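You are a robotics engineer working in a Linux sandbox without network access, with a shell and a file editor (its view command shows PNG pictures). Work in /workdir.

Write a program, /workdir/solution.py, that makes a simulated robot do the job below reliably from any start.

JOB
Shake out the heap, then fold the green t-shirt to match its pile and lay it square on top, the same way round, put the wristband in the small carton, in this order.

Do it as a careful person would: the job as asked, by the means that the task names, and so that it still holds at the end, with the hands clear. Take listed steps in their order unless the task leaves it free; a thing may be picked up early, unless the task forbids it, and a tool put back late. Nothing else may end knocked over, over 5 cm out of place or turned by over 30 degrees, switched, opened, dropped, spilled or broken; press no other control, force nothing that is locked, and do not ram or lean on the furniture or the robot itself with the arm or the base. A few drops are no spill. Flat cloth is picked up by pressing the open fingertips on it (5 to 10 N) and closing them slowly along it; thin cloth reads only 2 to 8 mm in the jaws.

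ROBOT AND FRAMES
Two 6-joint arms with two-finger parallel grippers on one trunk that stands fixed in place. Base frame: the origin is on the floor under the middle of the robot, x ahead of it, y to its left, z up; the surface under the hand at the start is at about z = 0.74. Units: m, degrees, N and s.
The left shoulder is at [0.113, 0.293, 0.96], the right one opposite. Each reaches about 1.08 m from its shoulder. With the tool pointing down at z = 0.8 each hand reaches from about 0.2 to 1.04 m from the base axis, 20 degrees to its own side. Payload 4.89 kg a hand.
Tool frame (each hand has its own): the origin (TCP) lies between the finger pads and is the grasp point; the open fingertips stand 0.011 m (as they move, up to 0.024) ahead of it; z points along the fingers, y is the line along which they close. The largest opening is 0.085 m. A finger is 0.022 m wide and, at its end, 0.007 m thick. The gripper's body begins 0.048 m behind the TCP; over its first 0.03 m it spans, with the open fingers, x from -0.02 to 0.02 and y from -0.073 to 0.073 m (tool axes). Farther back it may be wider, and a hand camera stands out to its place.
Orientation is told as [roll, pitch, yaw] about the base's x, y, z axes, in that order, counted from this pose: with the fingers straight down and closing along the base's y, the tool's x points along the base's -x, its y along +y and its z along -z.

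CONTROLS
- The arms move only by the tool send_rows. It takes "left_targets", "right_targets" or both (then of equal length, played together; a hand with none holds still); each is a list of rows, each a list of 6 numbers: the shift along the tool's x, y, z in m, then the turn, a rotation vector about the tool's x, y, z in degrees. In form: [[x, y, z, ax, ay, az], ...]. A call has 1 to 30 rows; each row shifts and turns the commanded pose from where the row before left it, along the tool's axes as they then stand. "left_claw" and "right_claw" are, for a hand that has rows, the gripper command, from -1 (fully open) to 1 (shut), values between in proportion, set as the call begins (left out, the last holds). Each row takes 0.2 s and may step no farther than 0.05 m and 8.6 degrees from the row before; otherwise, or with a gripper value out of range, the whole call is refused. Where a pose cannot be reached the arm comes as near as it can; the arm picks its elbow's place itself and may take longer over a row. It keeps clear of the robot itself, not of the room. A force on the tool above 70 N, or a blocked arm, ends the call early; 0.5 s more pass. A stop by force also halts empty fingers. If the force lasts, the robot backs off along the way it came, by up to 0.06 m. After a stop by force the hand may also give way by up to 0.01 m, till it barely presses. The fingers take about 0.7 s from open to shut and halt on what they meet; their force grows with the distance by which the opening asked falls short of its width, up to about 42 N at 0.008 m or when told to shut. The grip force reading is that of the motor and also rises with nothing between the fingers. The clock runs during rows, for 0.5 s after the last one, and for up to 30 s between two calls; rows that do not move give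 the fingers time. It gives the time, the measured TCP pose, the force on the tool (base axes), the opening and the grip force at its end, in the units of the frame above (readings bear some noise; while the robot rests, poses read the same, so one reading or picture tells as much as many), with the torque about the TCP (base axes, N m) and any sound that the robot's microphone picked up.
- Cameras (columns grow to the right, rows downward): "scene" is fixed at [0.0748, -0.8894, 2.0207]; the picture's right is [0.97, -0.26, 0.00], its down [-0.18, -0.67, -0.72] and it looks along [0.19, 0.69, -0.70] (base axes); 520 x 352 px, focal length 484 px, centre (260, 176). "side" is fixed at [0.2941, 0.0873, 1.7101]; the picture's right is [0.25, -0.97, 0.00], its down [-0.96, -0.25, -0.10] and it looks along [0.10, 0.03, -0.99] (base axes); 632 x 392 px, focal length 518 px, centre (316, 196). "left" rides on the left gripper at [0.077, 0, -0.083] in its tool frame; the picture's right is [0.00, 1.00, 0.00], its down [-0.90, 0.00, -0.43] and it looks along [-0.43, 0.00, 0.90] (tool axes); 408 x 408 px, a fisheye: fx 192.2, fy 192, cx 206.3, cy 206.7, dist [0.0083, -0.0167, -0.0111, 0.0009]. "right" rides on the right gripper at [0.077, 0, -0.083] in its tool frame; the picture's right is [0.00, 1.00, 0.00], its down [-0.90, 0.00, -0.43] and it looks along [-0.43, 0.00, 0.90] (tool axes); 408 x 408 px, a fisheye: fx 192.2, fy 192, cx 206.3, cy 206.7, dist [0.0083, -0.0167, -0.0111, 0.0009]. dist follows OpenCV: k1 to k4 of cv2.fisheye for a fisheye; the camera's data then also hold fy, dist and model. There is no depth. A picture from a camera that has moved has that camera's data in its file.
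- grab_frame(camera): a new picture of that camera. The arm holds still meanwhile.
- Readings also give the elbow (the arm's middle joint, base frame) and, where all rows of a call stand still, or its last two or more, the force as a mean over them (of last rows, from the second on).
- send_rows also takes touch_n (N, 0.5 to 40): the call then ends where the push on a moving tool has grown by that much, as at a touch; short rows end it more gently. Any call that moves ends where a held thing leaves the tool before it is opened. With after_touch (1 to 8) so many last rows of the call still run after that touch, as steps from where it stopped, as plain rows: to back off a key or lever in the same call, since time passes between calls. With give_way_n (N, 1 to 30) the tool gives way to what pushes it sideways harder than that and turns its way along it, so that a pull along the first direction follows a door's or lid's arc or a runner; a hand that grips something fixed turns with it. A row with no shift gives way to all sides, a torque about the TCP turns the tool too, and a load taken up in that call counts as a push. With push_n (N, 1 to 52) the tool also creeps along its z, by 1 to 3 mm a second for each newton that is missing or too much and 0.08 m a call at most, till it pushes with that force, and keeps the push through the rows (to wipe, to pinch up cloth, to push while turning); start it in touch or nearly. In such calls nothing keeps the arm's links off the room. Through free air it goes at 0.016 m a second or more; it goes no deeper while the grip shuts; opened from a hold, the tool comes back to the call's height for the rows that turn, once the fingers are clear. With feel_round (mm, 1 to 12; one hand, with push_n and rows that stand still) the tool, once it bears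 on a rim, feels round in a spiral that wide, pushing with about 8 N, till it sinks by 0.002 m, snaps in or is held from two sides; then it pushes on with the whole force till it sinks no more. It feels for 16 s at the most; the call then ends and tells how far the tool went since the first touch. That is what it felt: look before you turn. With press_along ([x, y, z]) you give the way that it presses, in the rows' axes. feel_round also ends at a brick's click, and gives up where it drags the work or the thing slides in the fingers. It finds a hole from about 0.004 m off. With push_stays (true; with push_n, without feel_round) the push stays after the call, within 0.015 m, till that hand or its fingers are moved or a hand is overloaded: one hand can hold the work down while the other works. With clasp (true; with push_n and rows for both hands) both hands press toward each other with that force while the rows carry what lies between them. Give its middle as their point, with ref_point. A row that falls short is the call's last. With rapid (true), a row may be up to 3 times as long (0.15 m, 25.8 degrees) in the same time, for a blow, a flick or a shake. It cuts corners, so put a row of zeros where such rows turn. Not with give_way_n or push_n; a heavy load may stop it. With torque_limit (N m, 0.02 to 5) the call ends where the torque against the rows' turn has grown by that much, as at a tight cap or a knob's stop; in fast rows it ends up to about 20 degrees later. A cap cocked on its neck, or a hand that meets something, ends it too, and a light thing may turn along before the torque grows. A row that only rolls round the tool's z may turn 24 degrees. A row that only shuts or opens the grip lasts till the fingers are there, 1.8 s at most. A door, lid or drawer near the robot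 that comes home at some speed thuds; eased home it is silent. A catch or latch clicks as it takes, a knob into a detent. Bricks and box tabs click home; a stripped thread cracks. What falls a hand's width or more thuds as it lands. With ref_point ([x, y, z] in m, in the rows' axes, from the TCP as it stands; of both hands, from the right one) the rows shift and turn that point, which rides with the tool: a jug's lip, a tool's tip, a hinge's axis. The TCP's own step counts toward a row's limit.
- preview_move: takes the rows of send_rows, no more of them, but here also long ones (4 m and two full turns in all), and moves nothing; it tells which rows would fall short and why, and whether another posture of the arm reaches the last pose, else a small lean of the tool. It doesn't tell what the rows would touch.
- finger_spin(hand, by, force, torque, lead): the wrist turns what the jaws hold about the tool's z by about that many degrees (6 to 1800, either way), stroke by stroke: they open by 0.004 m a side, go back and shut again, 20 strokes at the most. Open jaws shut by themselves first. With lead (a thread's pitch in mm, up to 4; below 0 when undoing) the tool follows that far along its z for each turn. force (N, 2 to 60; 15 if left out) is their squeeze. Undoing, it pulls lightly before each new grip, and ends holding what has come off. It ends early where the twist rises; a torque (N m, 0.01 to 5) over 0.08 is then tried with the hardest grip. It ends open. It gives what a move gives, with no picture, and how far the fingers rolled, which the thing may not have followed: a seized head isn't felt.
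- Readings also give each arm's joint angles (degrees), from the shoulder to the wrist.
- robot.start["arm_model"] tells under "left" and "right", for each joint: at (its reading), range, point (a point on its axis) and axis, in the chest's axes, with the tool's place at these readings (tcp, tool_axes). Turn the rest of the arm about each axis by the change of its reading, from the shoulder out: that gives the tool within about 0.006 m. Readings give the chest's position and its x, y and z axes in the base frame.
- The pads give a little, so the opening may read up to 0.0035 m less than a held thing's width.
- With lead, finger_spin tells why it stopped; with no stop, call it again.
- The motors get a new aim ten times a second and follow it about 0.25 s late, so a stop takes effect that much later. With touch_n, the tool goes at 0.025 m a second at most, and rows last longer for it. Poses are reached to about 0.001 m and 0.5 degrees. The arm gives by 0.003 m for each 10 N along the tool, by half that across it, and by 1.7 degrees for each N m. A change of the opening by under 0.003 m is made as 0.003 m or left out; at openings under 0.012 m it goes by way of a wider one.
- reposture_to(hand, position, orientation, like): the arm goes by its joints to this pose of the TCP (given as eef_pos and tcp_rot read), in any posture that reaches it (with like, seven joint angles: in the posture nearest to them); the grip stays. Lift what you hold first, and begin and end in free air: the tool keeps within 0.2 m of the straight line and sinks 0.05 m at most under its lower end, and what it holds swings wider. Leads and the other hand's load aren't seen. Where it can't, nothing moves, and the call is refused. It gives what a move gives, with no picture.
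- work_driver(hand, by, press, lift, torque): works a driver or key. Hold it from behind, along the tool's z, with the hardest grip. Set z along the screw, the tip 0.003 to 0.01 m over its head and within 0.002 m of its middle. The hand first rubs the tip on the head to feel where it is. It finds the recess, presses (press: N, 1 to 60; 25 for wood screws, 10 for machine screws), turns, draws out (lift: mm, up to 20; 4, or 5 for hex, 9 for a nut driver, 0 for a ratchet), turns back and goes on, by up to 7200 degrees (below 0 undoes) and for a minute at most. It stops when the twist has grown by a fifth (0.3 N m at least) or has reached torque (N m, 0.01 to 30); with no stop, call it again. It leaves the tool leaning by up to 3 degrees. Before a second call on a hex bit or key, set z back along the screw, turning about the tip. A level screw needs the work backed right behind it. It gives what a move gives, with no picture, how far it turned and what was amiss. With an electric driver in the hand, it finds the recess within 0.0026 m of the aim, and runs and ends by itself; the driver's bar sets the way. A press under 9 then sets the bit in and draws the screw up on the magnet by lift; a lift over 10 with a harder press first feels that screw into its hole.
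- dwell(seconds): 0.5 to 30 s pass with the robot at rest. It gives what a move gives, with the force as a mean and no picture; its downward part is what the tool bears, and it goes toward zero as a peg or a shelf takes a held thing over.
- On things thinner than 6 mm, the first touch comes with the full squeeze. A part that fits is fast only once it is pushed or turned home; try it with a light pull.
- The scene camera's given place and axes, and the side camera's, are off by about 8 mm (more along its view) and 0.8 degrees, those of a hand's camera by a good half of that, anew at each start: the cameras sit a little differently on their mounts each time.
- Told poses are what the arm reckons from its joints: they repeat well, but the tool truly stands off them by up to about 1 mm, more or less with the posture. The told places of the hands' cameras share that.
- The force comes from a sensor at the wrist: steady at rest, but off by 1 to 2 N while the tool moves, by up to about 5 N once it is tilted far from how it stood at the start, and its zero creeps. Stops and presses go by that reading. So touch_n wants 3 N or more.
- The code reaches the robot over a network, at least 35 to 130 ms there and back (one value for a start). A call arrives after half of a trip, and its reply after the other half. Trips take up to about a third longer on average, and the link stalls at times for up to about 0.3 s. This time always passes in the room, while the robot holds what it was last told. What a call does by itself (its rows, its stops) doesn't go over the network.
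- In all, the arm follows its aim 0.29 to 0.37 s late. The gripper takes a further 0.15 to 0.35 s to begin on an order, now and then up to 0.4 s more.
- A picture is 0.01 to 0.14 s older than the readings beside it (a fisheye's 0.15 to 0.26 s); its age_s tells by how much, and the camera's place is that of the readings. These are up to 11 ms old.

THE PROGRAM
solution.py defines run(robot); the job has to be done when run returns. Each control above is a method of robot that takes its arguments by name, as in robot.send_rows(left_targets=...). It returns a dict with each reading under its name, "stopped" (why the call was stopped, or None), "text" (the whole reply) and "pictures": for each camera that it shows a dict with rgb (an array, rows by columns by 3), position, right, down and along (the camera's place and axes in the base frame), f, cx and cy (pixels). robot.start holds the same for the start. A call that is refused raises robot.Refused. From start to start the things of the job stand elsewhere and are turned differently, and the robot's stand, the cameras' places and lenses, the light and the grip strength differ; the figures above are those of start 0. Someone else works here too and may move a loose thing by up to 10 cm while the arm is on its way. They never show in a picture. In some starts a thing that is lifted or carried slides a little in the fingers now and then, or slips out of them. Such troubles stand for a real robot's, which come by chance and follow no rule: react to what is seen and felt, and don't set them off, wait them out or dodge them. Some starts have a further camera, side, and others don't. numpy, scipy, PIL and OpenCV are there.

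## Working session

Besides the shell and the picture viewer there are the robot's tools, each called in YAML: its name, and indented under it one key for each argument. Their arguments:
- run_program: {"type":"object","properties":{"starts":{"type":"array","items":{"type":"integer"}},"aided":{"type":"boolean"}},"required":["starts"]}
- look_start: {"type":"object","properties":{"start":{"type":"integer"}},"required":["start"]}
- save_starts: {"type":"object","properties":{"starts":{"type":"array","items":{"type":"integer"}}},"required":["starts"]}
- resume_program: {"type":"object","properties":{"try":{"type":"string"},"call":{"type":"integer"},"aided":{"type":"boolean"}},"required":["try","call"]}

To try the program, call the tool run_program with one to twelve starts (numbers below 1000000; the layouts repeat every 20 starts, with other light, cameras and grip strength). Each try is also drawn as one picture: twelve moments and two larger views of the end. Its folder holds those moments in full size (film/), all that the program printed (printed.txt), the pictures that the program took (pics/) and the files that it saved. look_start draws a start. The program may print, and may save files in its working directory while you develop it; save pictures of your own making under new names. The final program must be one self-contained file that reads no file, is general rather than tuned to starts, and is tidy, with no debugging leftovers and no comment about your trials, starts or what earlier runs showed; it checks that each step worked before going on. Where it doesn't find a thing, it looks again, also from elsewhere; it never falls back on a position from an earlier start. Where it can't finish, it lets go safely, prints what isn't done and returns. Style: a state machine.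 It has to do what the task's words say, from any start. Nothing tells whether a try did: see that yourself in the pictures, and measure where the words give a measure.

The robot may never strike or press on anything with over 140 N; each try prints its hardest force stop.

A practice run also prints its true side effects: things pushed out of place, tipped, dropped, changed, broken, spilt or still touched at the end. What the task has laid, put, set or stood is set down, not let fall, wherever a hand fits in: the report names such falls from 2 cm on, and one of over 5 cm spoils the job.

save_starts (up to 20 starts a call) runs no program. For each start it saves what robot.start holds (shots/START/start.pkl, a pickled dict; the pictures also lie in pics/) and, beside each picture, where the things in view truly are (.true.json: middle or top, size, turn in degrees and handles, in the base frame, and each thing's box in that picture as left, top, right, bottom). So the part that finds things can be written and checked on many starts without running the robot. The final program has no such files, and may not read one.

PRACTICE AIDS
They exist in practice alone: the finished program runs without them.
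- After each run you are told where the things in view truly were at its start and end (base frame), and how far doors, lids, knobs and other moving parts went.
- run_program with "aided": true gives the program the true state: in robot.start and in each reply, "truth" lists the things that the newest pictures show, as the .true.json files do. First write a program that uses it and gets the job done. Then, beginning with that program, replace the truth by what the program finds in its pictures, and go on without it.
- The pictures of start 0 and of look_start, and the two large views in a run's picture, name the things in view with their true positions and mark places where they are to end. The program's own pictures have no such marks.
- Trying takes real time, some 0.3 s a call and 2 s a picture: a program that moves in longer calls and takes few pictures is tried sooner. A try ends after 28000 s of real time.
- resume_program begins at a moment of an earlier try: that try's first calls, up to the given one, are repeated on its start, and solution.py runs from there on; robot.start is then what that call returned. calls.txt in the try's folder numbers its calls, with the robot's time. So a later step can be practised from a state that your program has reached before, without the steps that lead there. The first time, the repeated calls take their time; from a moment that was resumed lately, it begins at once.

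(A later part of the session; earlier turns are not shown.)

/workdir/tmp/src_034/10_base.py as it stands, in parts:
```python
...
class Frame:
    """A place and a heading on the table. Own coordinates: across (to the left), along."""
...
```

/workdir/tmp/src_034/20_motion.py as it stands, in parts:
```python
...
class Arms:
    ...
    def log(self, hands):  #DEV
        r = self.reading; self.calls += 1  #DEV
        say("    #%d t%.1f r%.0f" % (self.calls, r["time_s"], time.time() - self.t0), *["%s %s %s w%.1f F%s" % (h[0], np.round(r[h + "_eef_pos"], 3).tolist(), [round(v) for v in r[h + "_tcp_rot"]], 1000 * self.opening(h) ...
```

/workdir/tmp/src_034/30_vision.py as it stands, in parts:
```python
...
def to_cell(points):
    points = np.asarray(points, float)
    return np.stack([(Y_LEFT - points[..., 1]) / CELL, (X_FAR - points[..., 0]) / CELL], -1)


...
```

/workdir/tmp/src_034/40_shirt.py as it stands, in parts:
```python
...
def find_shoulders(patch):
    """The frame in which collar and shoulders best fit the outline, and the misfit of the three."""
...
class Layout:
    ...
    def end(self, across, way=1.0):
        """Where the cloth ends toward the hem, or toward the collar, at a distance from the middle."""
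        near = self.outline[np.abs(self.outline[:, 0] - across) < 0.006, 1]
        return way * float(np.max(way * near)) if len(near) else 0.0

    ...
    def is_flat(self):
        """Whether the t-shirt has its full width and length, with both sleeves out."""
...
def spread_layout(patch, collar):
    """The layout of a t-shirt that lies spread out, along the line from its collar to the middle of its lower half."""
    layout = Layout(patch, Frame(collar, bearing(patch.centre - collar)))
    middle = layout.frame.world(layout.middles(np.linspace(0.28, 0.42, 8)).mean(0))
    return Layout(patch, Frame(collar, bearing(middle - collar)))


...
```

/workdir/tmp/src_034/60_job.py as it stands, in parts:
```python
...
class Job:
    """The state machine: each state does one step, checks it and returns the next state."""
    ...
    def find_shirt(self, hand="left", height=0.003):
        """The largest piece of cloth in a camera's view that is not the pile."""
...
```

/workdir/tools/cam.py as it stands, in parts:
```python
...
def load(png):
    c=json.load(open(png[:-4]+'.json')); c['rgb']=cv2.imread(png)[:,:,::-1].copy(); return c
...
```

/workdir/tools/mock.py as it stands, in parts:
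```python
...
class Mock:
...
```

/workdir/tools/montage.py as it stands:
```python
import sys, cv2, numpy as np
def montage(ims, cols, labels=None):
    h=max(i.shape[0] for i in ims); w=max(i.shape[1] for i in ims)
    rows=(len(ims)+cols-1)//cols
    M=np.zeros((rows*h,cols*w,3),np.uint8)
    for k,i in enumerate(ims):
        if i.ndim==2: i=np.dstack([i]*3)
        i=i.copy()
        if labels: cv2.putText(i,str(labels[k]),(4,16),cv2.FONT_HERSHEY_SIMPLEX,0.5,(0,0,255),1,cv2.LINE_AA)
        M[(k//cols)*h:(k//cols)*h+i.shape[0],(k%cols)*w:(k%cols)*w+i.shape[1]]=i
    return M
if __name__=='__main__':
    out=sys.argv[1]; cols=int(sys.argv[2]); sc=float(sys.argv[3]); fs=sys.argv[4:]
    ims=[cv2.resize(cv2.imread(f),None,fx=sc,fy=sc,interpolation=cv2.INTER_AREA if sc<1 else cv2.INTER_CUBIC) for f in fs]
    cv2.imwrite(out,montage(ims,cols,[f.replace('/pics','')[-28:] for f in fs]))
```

View /workdir/tmp/m.png

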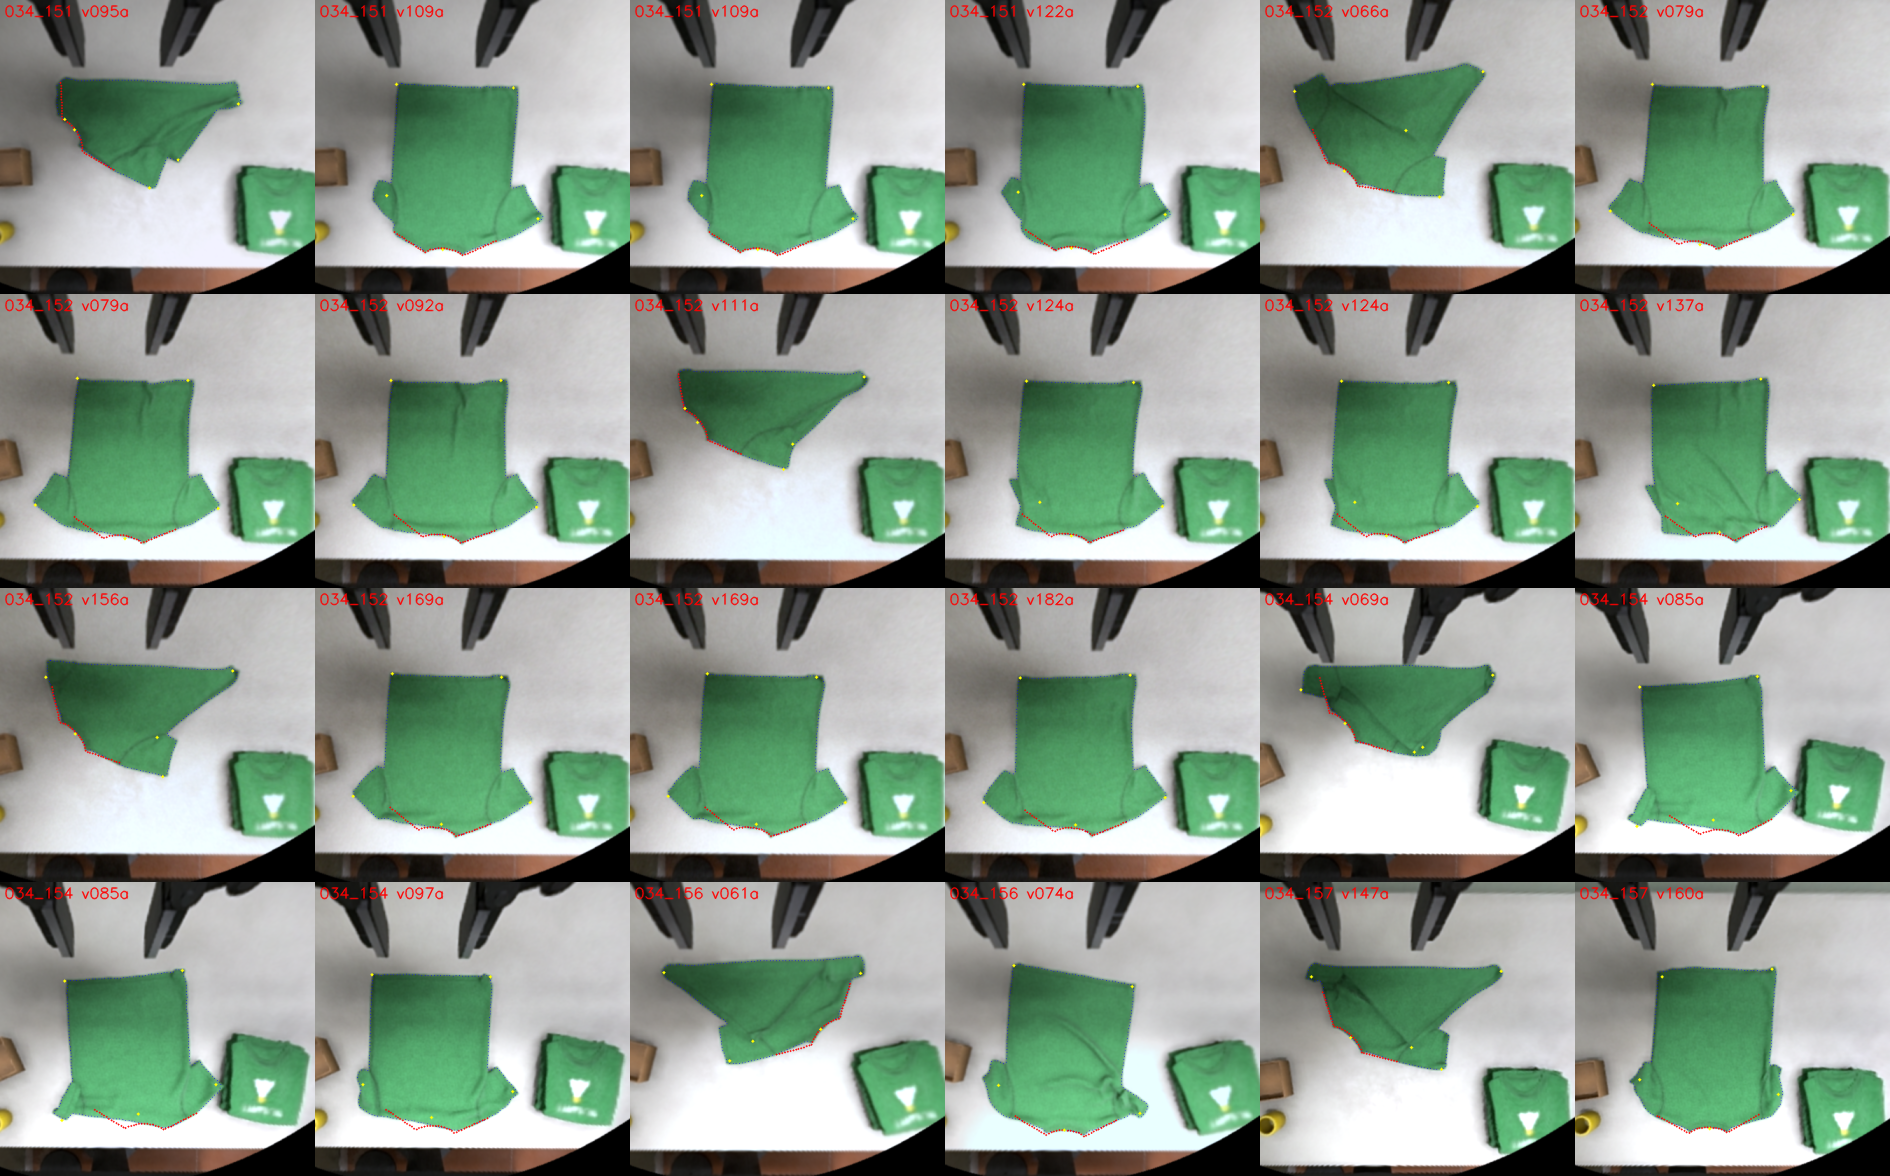

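```bash
cd /workdir && cat > tmp/t36.py <<'EOF'
# collar measures on spread views
import sys,os,glob,pickle,re; sys.path.insert(0,'/workdir/tools')
from mock import *
from montage import montage
globals().update(G)
os.chdir('/workdir/tmp/mock'); out=[]
for run in sys.argv[1:]:
  for d in sorted(glob.glob(f'/workdir/runs/{run}_*'),key=lambda d:int(d.split('start')[1])):
    L=open(d+'/log.txt').read().split('\n'); S=[(k,l.split()[1],int(l.split()[-1])) for k,l in enumerate(L) if l.startswith('==')]
    P=dict(zip([int(l.split()[0]) for l in open(d+'/calls.txt') if 'grab_frame' in l],[f for f in sorted(glob.glob(d+'/pics/*.png')) if '/000_' not in f]))
    for i,(k,n,c) in enumerate(S[:-1]):
        if n!='assess' or S[i-1][1]!='spread': continue
        c2=S[i+1][2]; f=P.get(c2,'')
        if 'left' not in f: continue
        T=eval([l for l in L[k:S[i+1][0]] if l.startswith('   truth')][-1][9:]); cs=np.array(T['own_corners']); tl=np.linalg.norm((cs[0]+cs[1])[:2]/2-np.array(T['neck'])[:2])
        key=pickle.load(open(d+'/ck_%03d.pkl'%c2,'rb'))
        m=Mock(10,[f]); J=Job(m); vars(J.room).update(key[3]); vars(J).update({k: Frame(*v[1:]) if isinstance(v, tuple) and isinstance(v[0], str) else v for k, v in key[4].items()}); J.draw=lambda *a,**k:None
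        sh=J.find_shirt(); fr,costs,_=find_shoulders(sh)
        if sh.area<0.14: continue
        lay=spread_layout(sh,fr.origin); open('log.txt','w'); flat=lay.is_flat(); lg=open('log.txt').read()
        ln=float(lg.split('] ')[1].split()[0])
        tips=[min(lay.end(s*a,-1) for a in np.arange(0.035,0.075,0.004)) for s in (1,-1)]; dip=lay.end(0,-1)-np.array(tips); sl=[lay.end(s*0.11,-1)-t for s,t in zip((1,-1),tips)]
        im=np.clip(J.view.colour[:,:,::-1]*200,0,255).astype('u1').copy(); u,w=to_cell(fr.origin).astype(int)
        out.append((tl,'%s %s true %.3f len %.3f cost %.2f dip %s slope %s'%(d[-3:],'FLAT' if flat else '    ',tl,ln,costs[0],(1000*dip).round(),(1000*np.array(sl)).round()),cv2.resize(im[w-50:w+15,u-80:u+80],None,fx=1.5,fy=1.5)))
out.sort(key=lambda o:o[0])
for o in out: print(o[1])
cv2.imwrite('/workdir/tmp/m.png',montage([o[2] for o in out],8,[o[1][:19] for o in out]))
EOF
python tmp/t36.py 032 033 034
```

```text
154      true 0.398 len -0.036 cost 0.64 dip [-12.  19.] slope [21.  9.]
154      true 0.405 len -0.026 cost 0.65 dip [-11.  13.] slope [16. 11.]
138      true 0.410 len -0.025 cost 0.25 dip [ 6. 15.] slope [28. 18.]
138      true 0.422 len -0.018 cost 0.40 dip [ 1. 15.] slope [33. 15.]
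152      true 0.424 len -0.020 cost 0.52 dip [-3. 18.] slope [ 4. 19.]
152      true 0.425 len -0.019 cost 0.54 dip [-3. 19.] slope [ 6. 20.]
152      true 0.430 len -0.018 cost 0.51 dip [ 2. 26.] slope [ 4. 26.]
152      true 0.440 len -0.019 cost 0.39 dip [-1. 16.] slope [ 4. 23.]
156      true 0.440 len -0.010 cost 0.36 dip [8. 9.] slope [23. 24.]
157      true 0.445 len -0.000 cost 0.31 dip [13.  8.] slope [20. 25.]
152      true 0.446 len -0.017 cost 0.38 dip [ 1. 20.] slope [ 5. 23.]
113      true 0.447 len -0.017 cost 0.52 dip [19. -3.] slope [45. 19.]
108 FLAT true 0.450 len 0.003 cost 0.26 dip [14. 17.] slope [27. 22.]
151 FLAT true 0.451 len -0.003 cost 0.61 dip [-3.  5.] slope [ 6. 11.]
110 FLAT true 0.452 len -0.007 cost 0.54 dip [-7. 14.] slope [12. 17.]
106 FLAT true 0.454 len -0.005 cost 0.45 dip [ 1. 14.] slope [ 5. 26.]
152      true 0.455 len -0.014 cost 0.50 dip [-3. 15.] slope [ 3. 26.]
141 FLAT true 0.455 len 0.007 cost 0.30 dip [ 8. 14.] slope [24. 23.]
114 FLAT true 0.456 len -0.004 cost 0.47 dip [-4. 18.] slope [17. 19.]
122      true 0.456 len -0.017 cost 0.39 dip [10. 13.] slope [36. 24.]
122      true 0.457 len -0.020 cost 0.41 dip [13.  6.] slope [45. 36.]
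144 FLAT true 0.457 len 0.005 cost 0.43 dip [ 4. 10.] slope [11. 22.]
137 FLAT true 0.458 len 0.006 cost 0.28 dip [18. 13.] slope [23. 29.]
139 FLAT true 0.458 len 0.005 cost 0.37 dip [7. 7.] slope [22. 24.]
122 FLAT true 0.459 len -0.013 cost 0.31 dip [10.  9.] slope [23. 26.]
123      true 0.459 len -0.003 cost 0.24 dip [15. 16.] slope [27. 27.]
156 FLAT true 0.459 len 0.010 cost 0.32 dip [ 5. 12.] slope [22. 19.]
117 FLAT true 0.459 len 0.001 cost 0.37 dip [ 3. 17.] slope [27. 19.]
127 FLAT true 0.459 len -0.007 cost 0.52 dip [-1.  9.] slope [ 2. 23.]
108 FLAT true 0.459 len -0.003 cost 0.32 dip [ 8. 12.] slope [26. 27.]
129 FLAT true 0.460 len 0.011 cost 0.24 dip [10. 11.] slope [17. 23.]
137 FLAT true 0.460 len 0.004 cost 0.32 dip [ 6. 15.] slope [27. 21.]
154 FLAT true 0.461 len -0.003 cost 0.24 dip [15. 12.] slope [22. 25.]
114      true 0.461 len -0.001 cost 0.42 dip [ 3. 16.] slope [18. 20.]
101 FLAT true 0.462 len -0.003 cost 0.28 dip [11. 10.] slope [21. 28.]
117 FLAT true 0.462 len 0.005 cost 0.41 dip [7. 8.] slope [22. 27.]
153 FLAT true 0.462 len -0.002 cost 0.53 dip [-8. 12.] slope [18. 21.]
105 FLAT true 0.462 len -0.008 cost 0.41 dip [8. 9.] slope [21. 31.]
105 FLAT true 0.462 len -0.010 cost 0.49 dip [ 9. -0.] slope [28. 11.]
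120 FLAT true 0.462 len -0.005 cost 0.44 dip [9. 6.] slope [27. 27.]
123 FLAT true 0.462 len -0.004 cost 0.36 dip [ 9. 13.] slope [20. 27.]
111 FLAT true 0.463 len 0.015 cost 0.19 dip [ 6. 17.] slope [23. 22.]
113 FLAT true 0.463 len 0.006 cost 0.38 dip [8. 8.] slope [20. 27.]
132 FLAT true 0.464 len 0.010 cost 0.29 dip [ 8. 11.] slope [23. 26.]
125 FLAT true 0.464 len 0.012 cost 0.22 dip [ 8. 15.] slope [25. 18.]
146 FLAT true 0.464 len 0.008 cost 0.22 dip [15. 11.] slope [20. 26.]
148 FLAT true 0.464 len 0.010 cost 0.37 dip [8. 8.] slope [22. 26.]
151      true 0.464 len 0.006 cost 0.28 dip [10.  9.] slope [15. 29.]
104 FLAT true 0.465 len -0.000 cost 0.50 dip [1. 6.] slope [14. 24.]
138 FLAT true 0.466 len 0.014 cost 0.33 dip [ 9. 10.] slope [22. 28.]
150 FLAT true 0.466 len -0.001 cost 0.20 dip [ 8. 16.] slope [30. 25.]
104 FLAT true 0.466 len 0.001 cost 0.51 dip [-1. 11.] slope [23. 23.]
100 FLAT true 0.466 len 0.000 cost 0.40 dip [ 6. 10.] slope [18. 26.]
104      true 0.466 len -0.003 cost 0.57 dip [4. 5.] slope [17. 39.]
157 FLAT true 0.467 len 0.002 cost 0.40 dip [9. 8.] slope [27. 28.]
151      true 0.467 len 0.009 cost 0.27 dip [12. 10.] slope [23. 28.]
110 FLAT true 0.468 len 0.003 cost 0.55 dip [-4. 10.] slope [18. 24.]
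152 FLAT true 0.468 len -0.006 cost 0.60 dip [1. 2.] slope [14. 27.]
135 FLAT true 0.469 len 0.008 cost 0.18 dip [ 8. 18.] slope [25. 21.]
110      true 0.470 len -0.008 cost 0.65 dip [4. 3.] slope [47. 31.]
140 FLAT true 0.470 len 0.001 cost 0.43 dip [4. 7.] slope [16. 26.]
133 FLAT true 0.470 len 0.020 cost 0.25 dip [10. 11.] slope [26. 28.]
```

View /workdir/tmp/m.png

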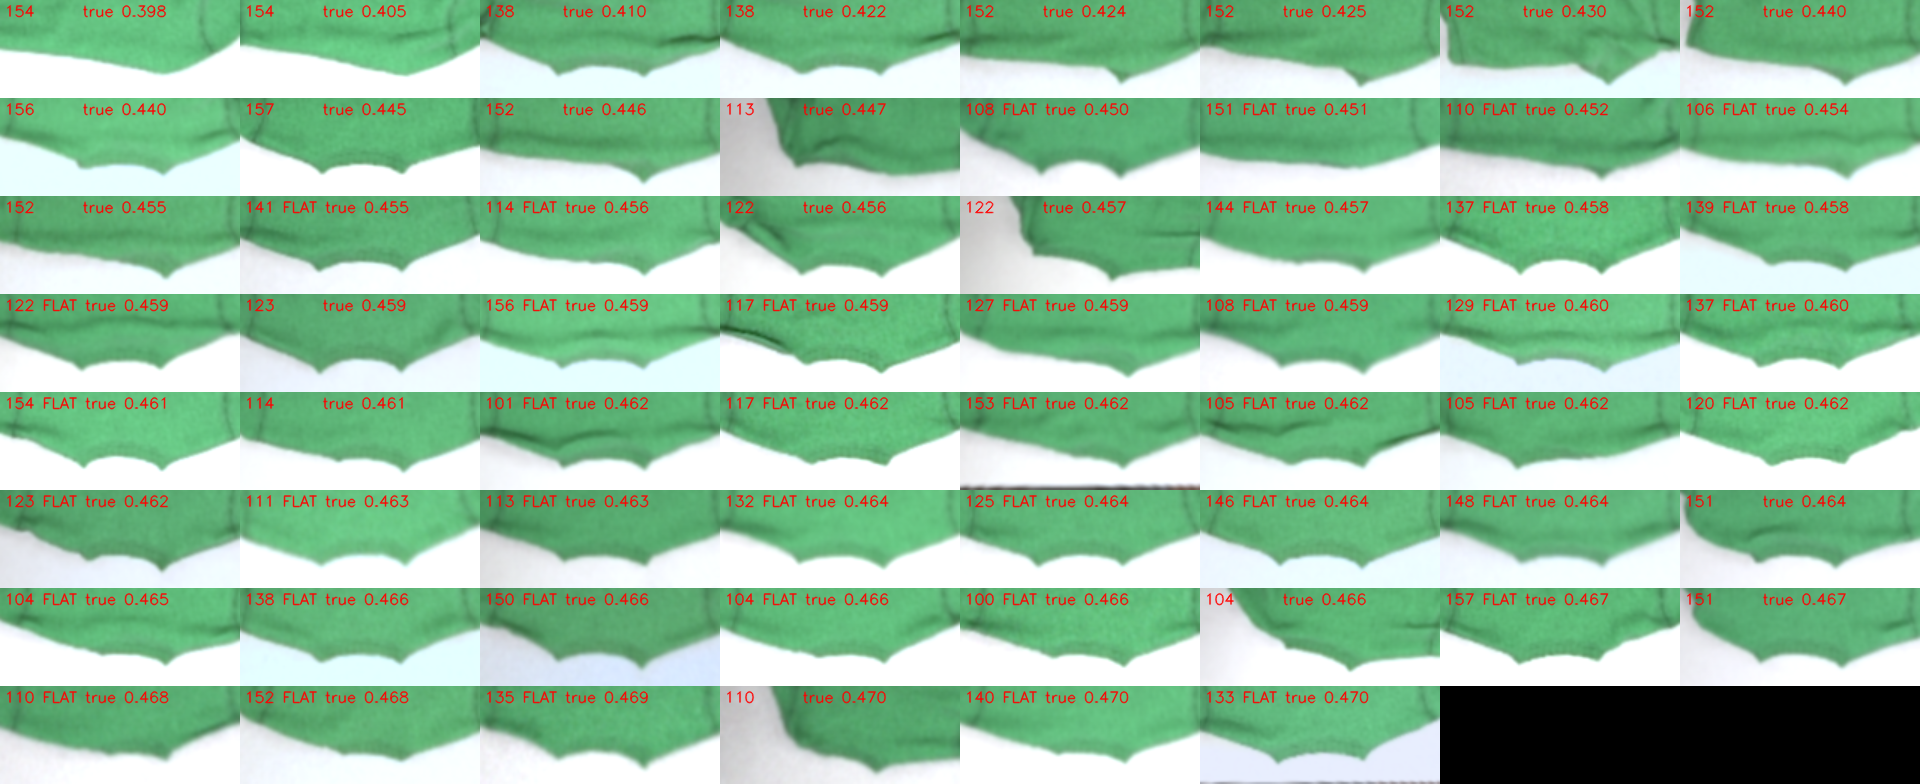

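```bash
cd /workdir; ls; wc -l src/*
```

```text
dev
pics
runs
shots
solution.py
src
start0
tmp
tools
  106 src/10_base.py
    2 src/15_dev.py
  217 src/20_motion.py
  126 src/30_vision.py
  163 src/40_shirt.py
   63 src/50_things.py
   12 src/55_exp.py
  648 src/60_job.py
 1337 total
```

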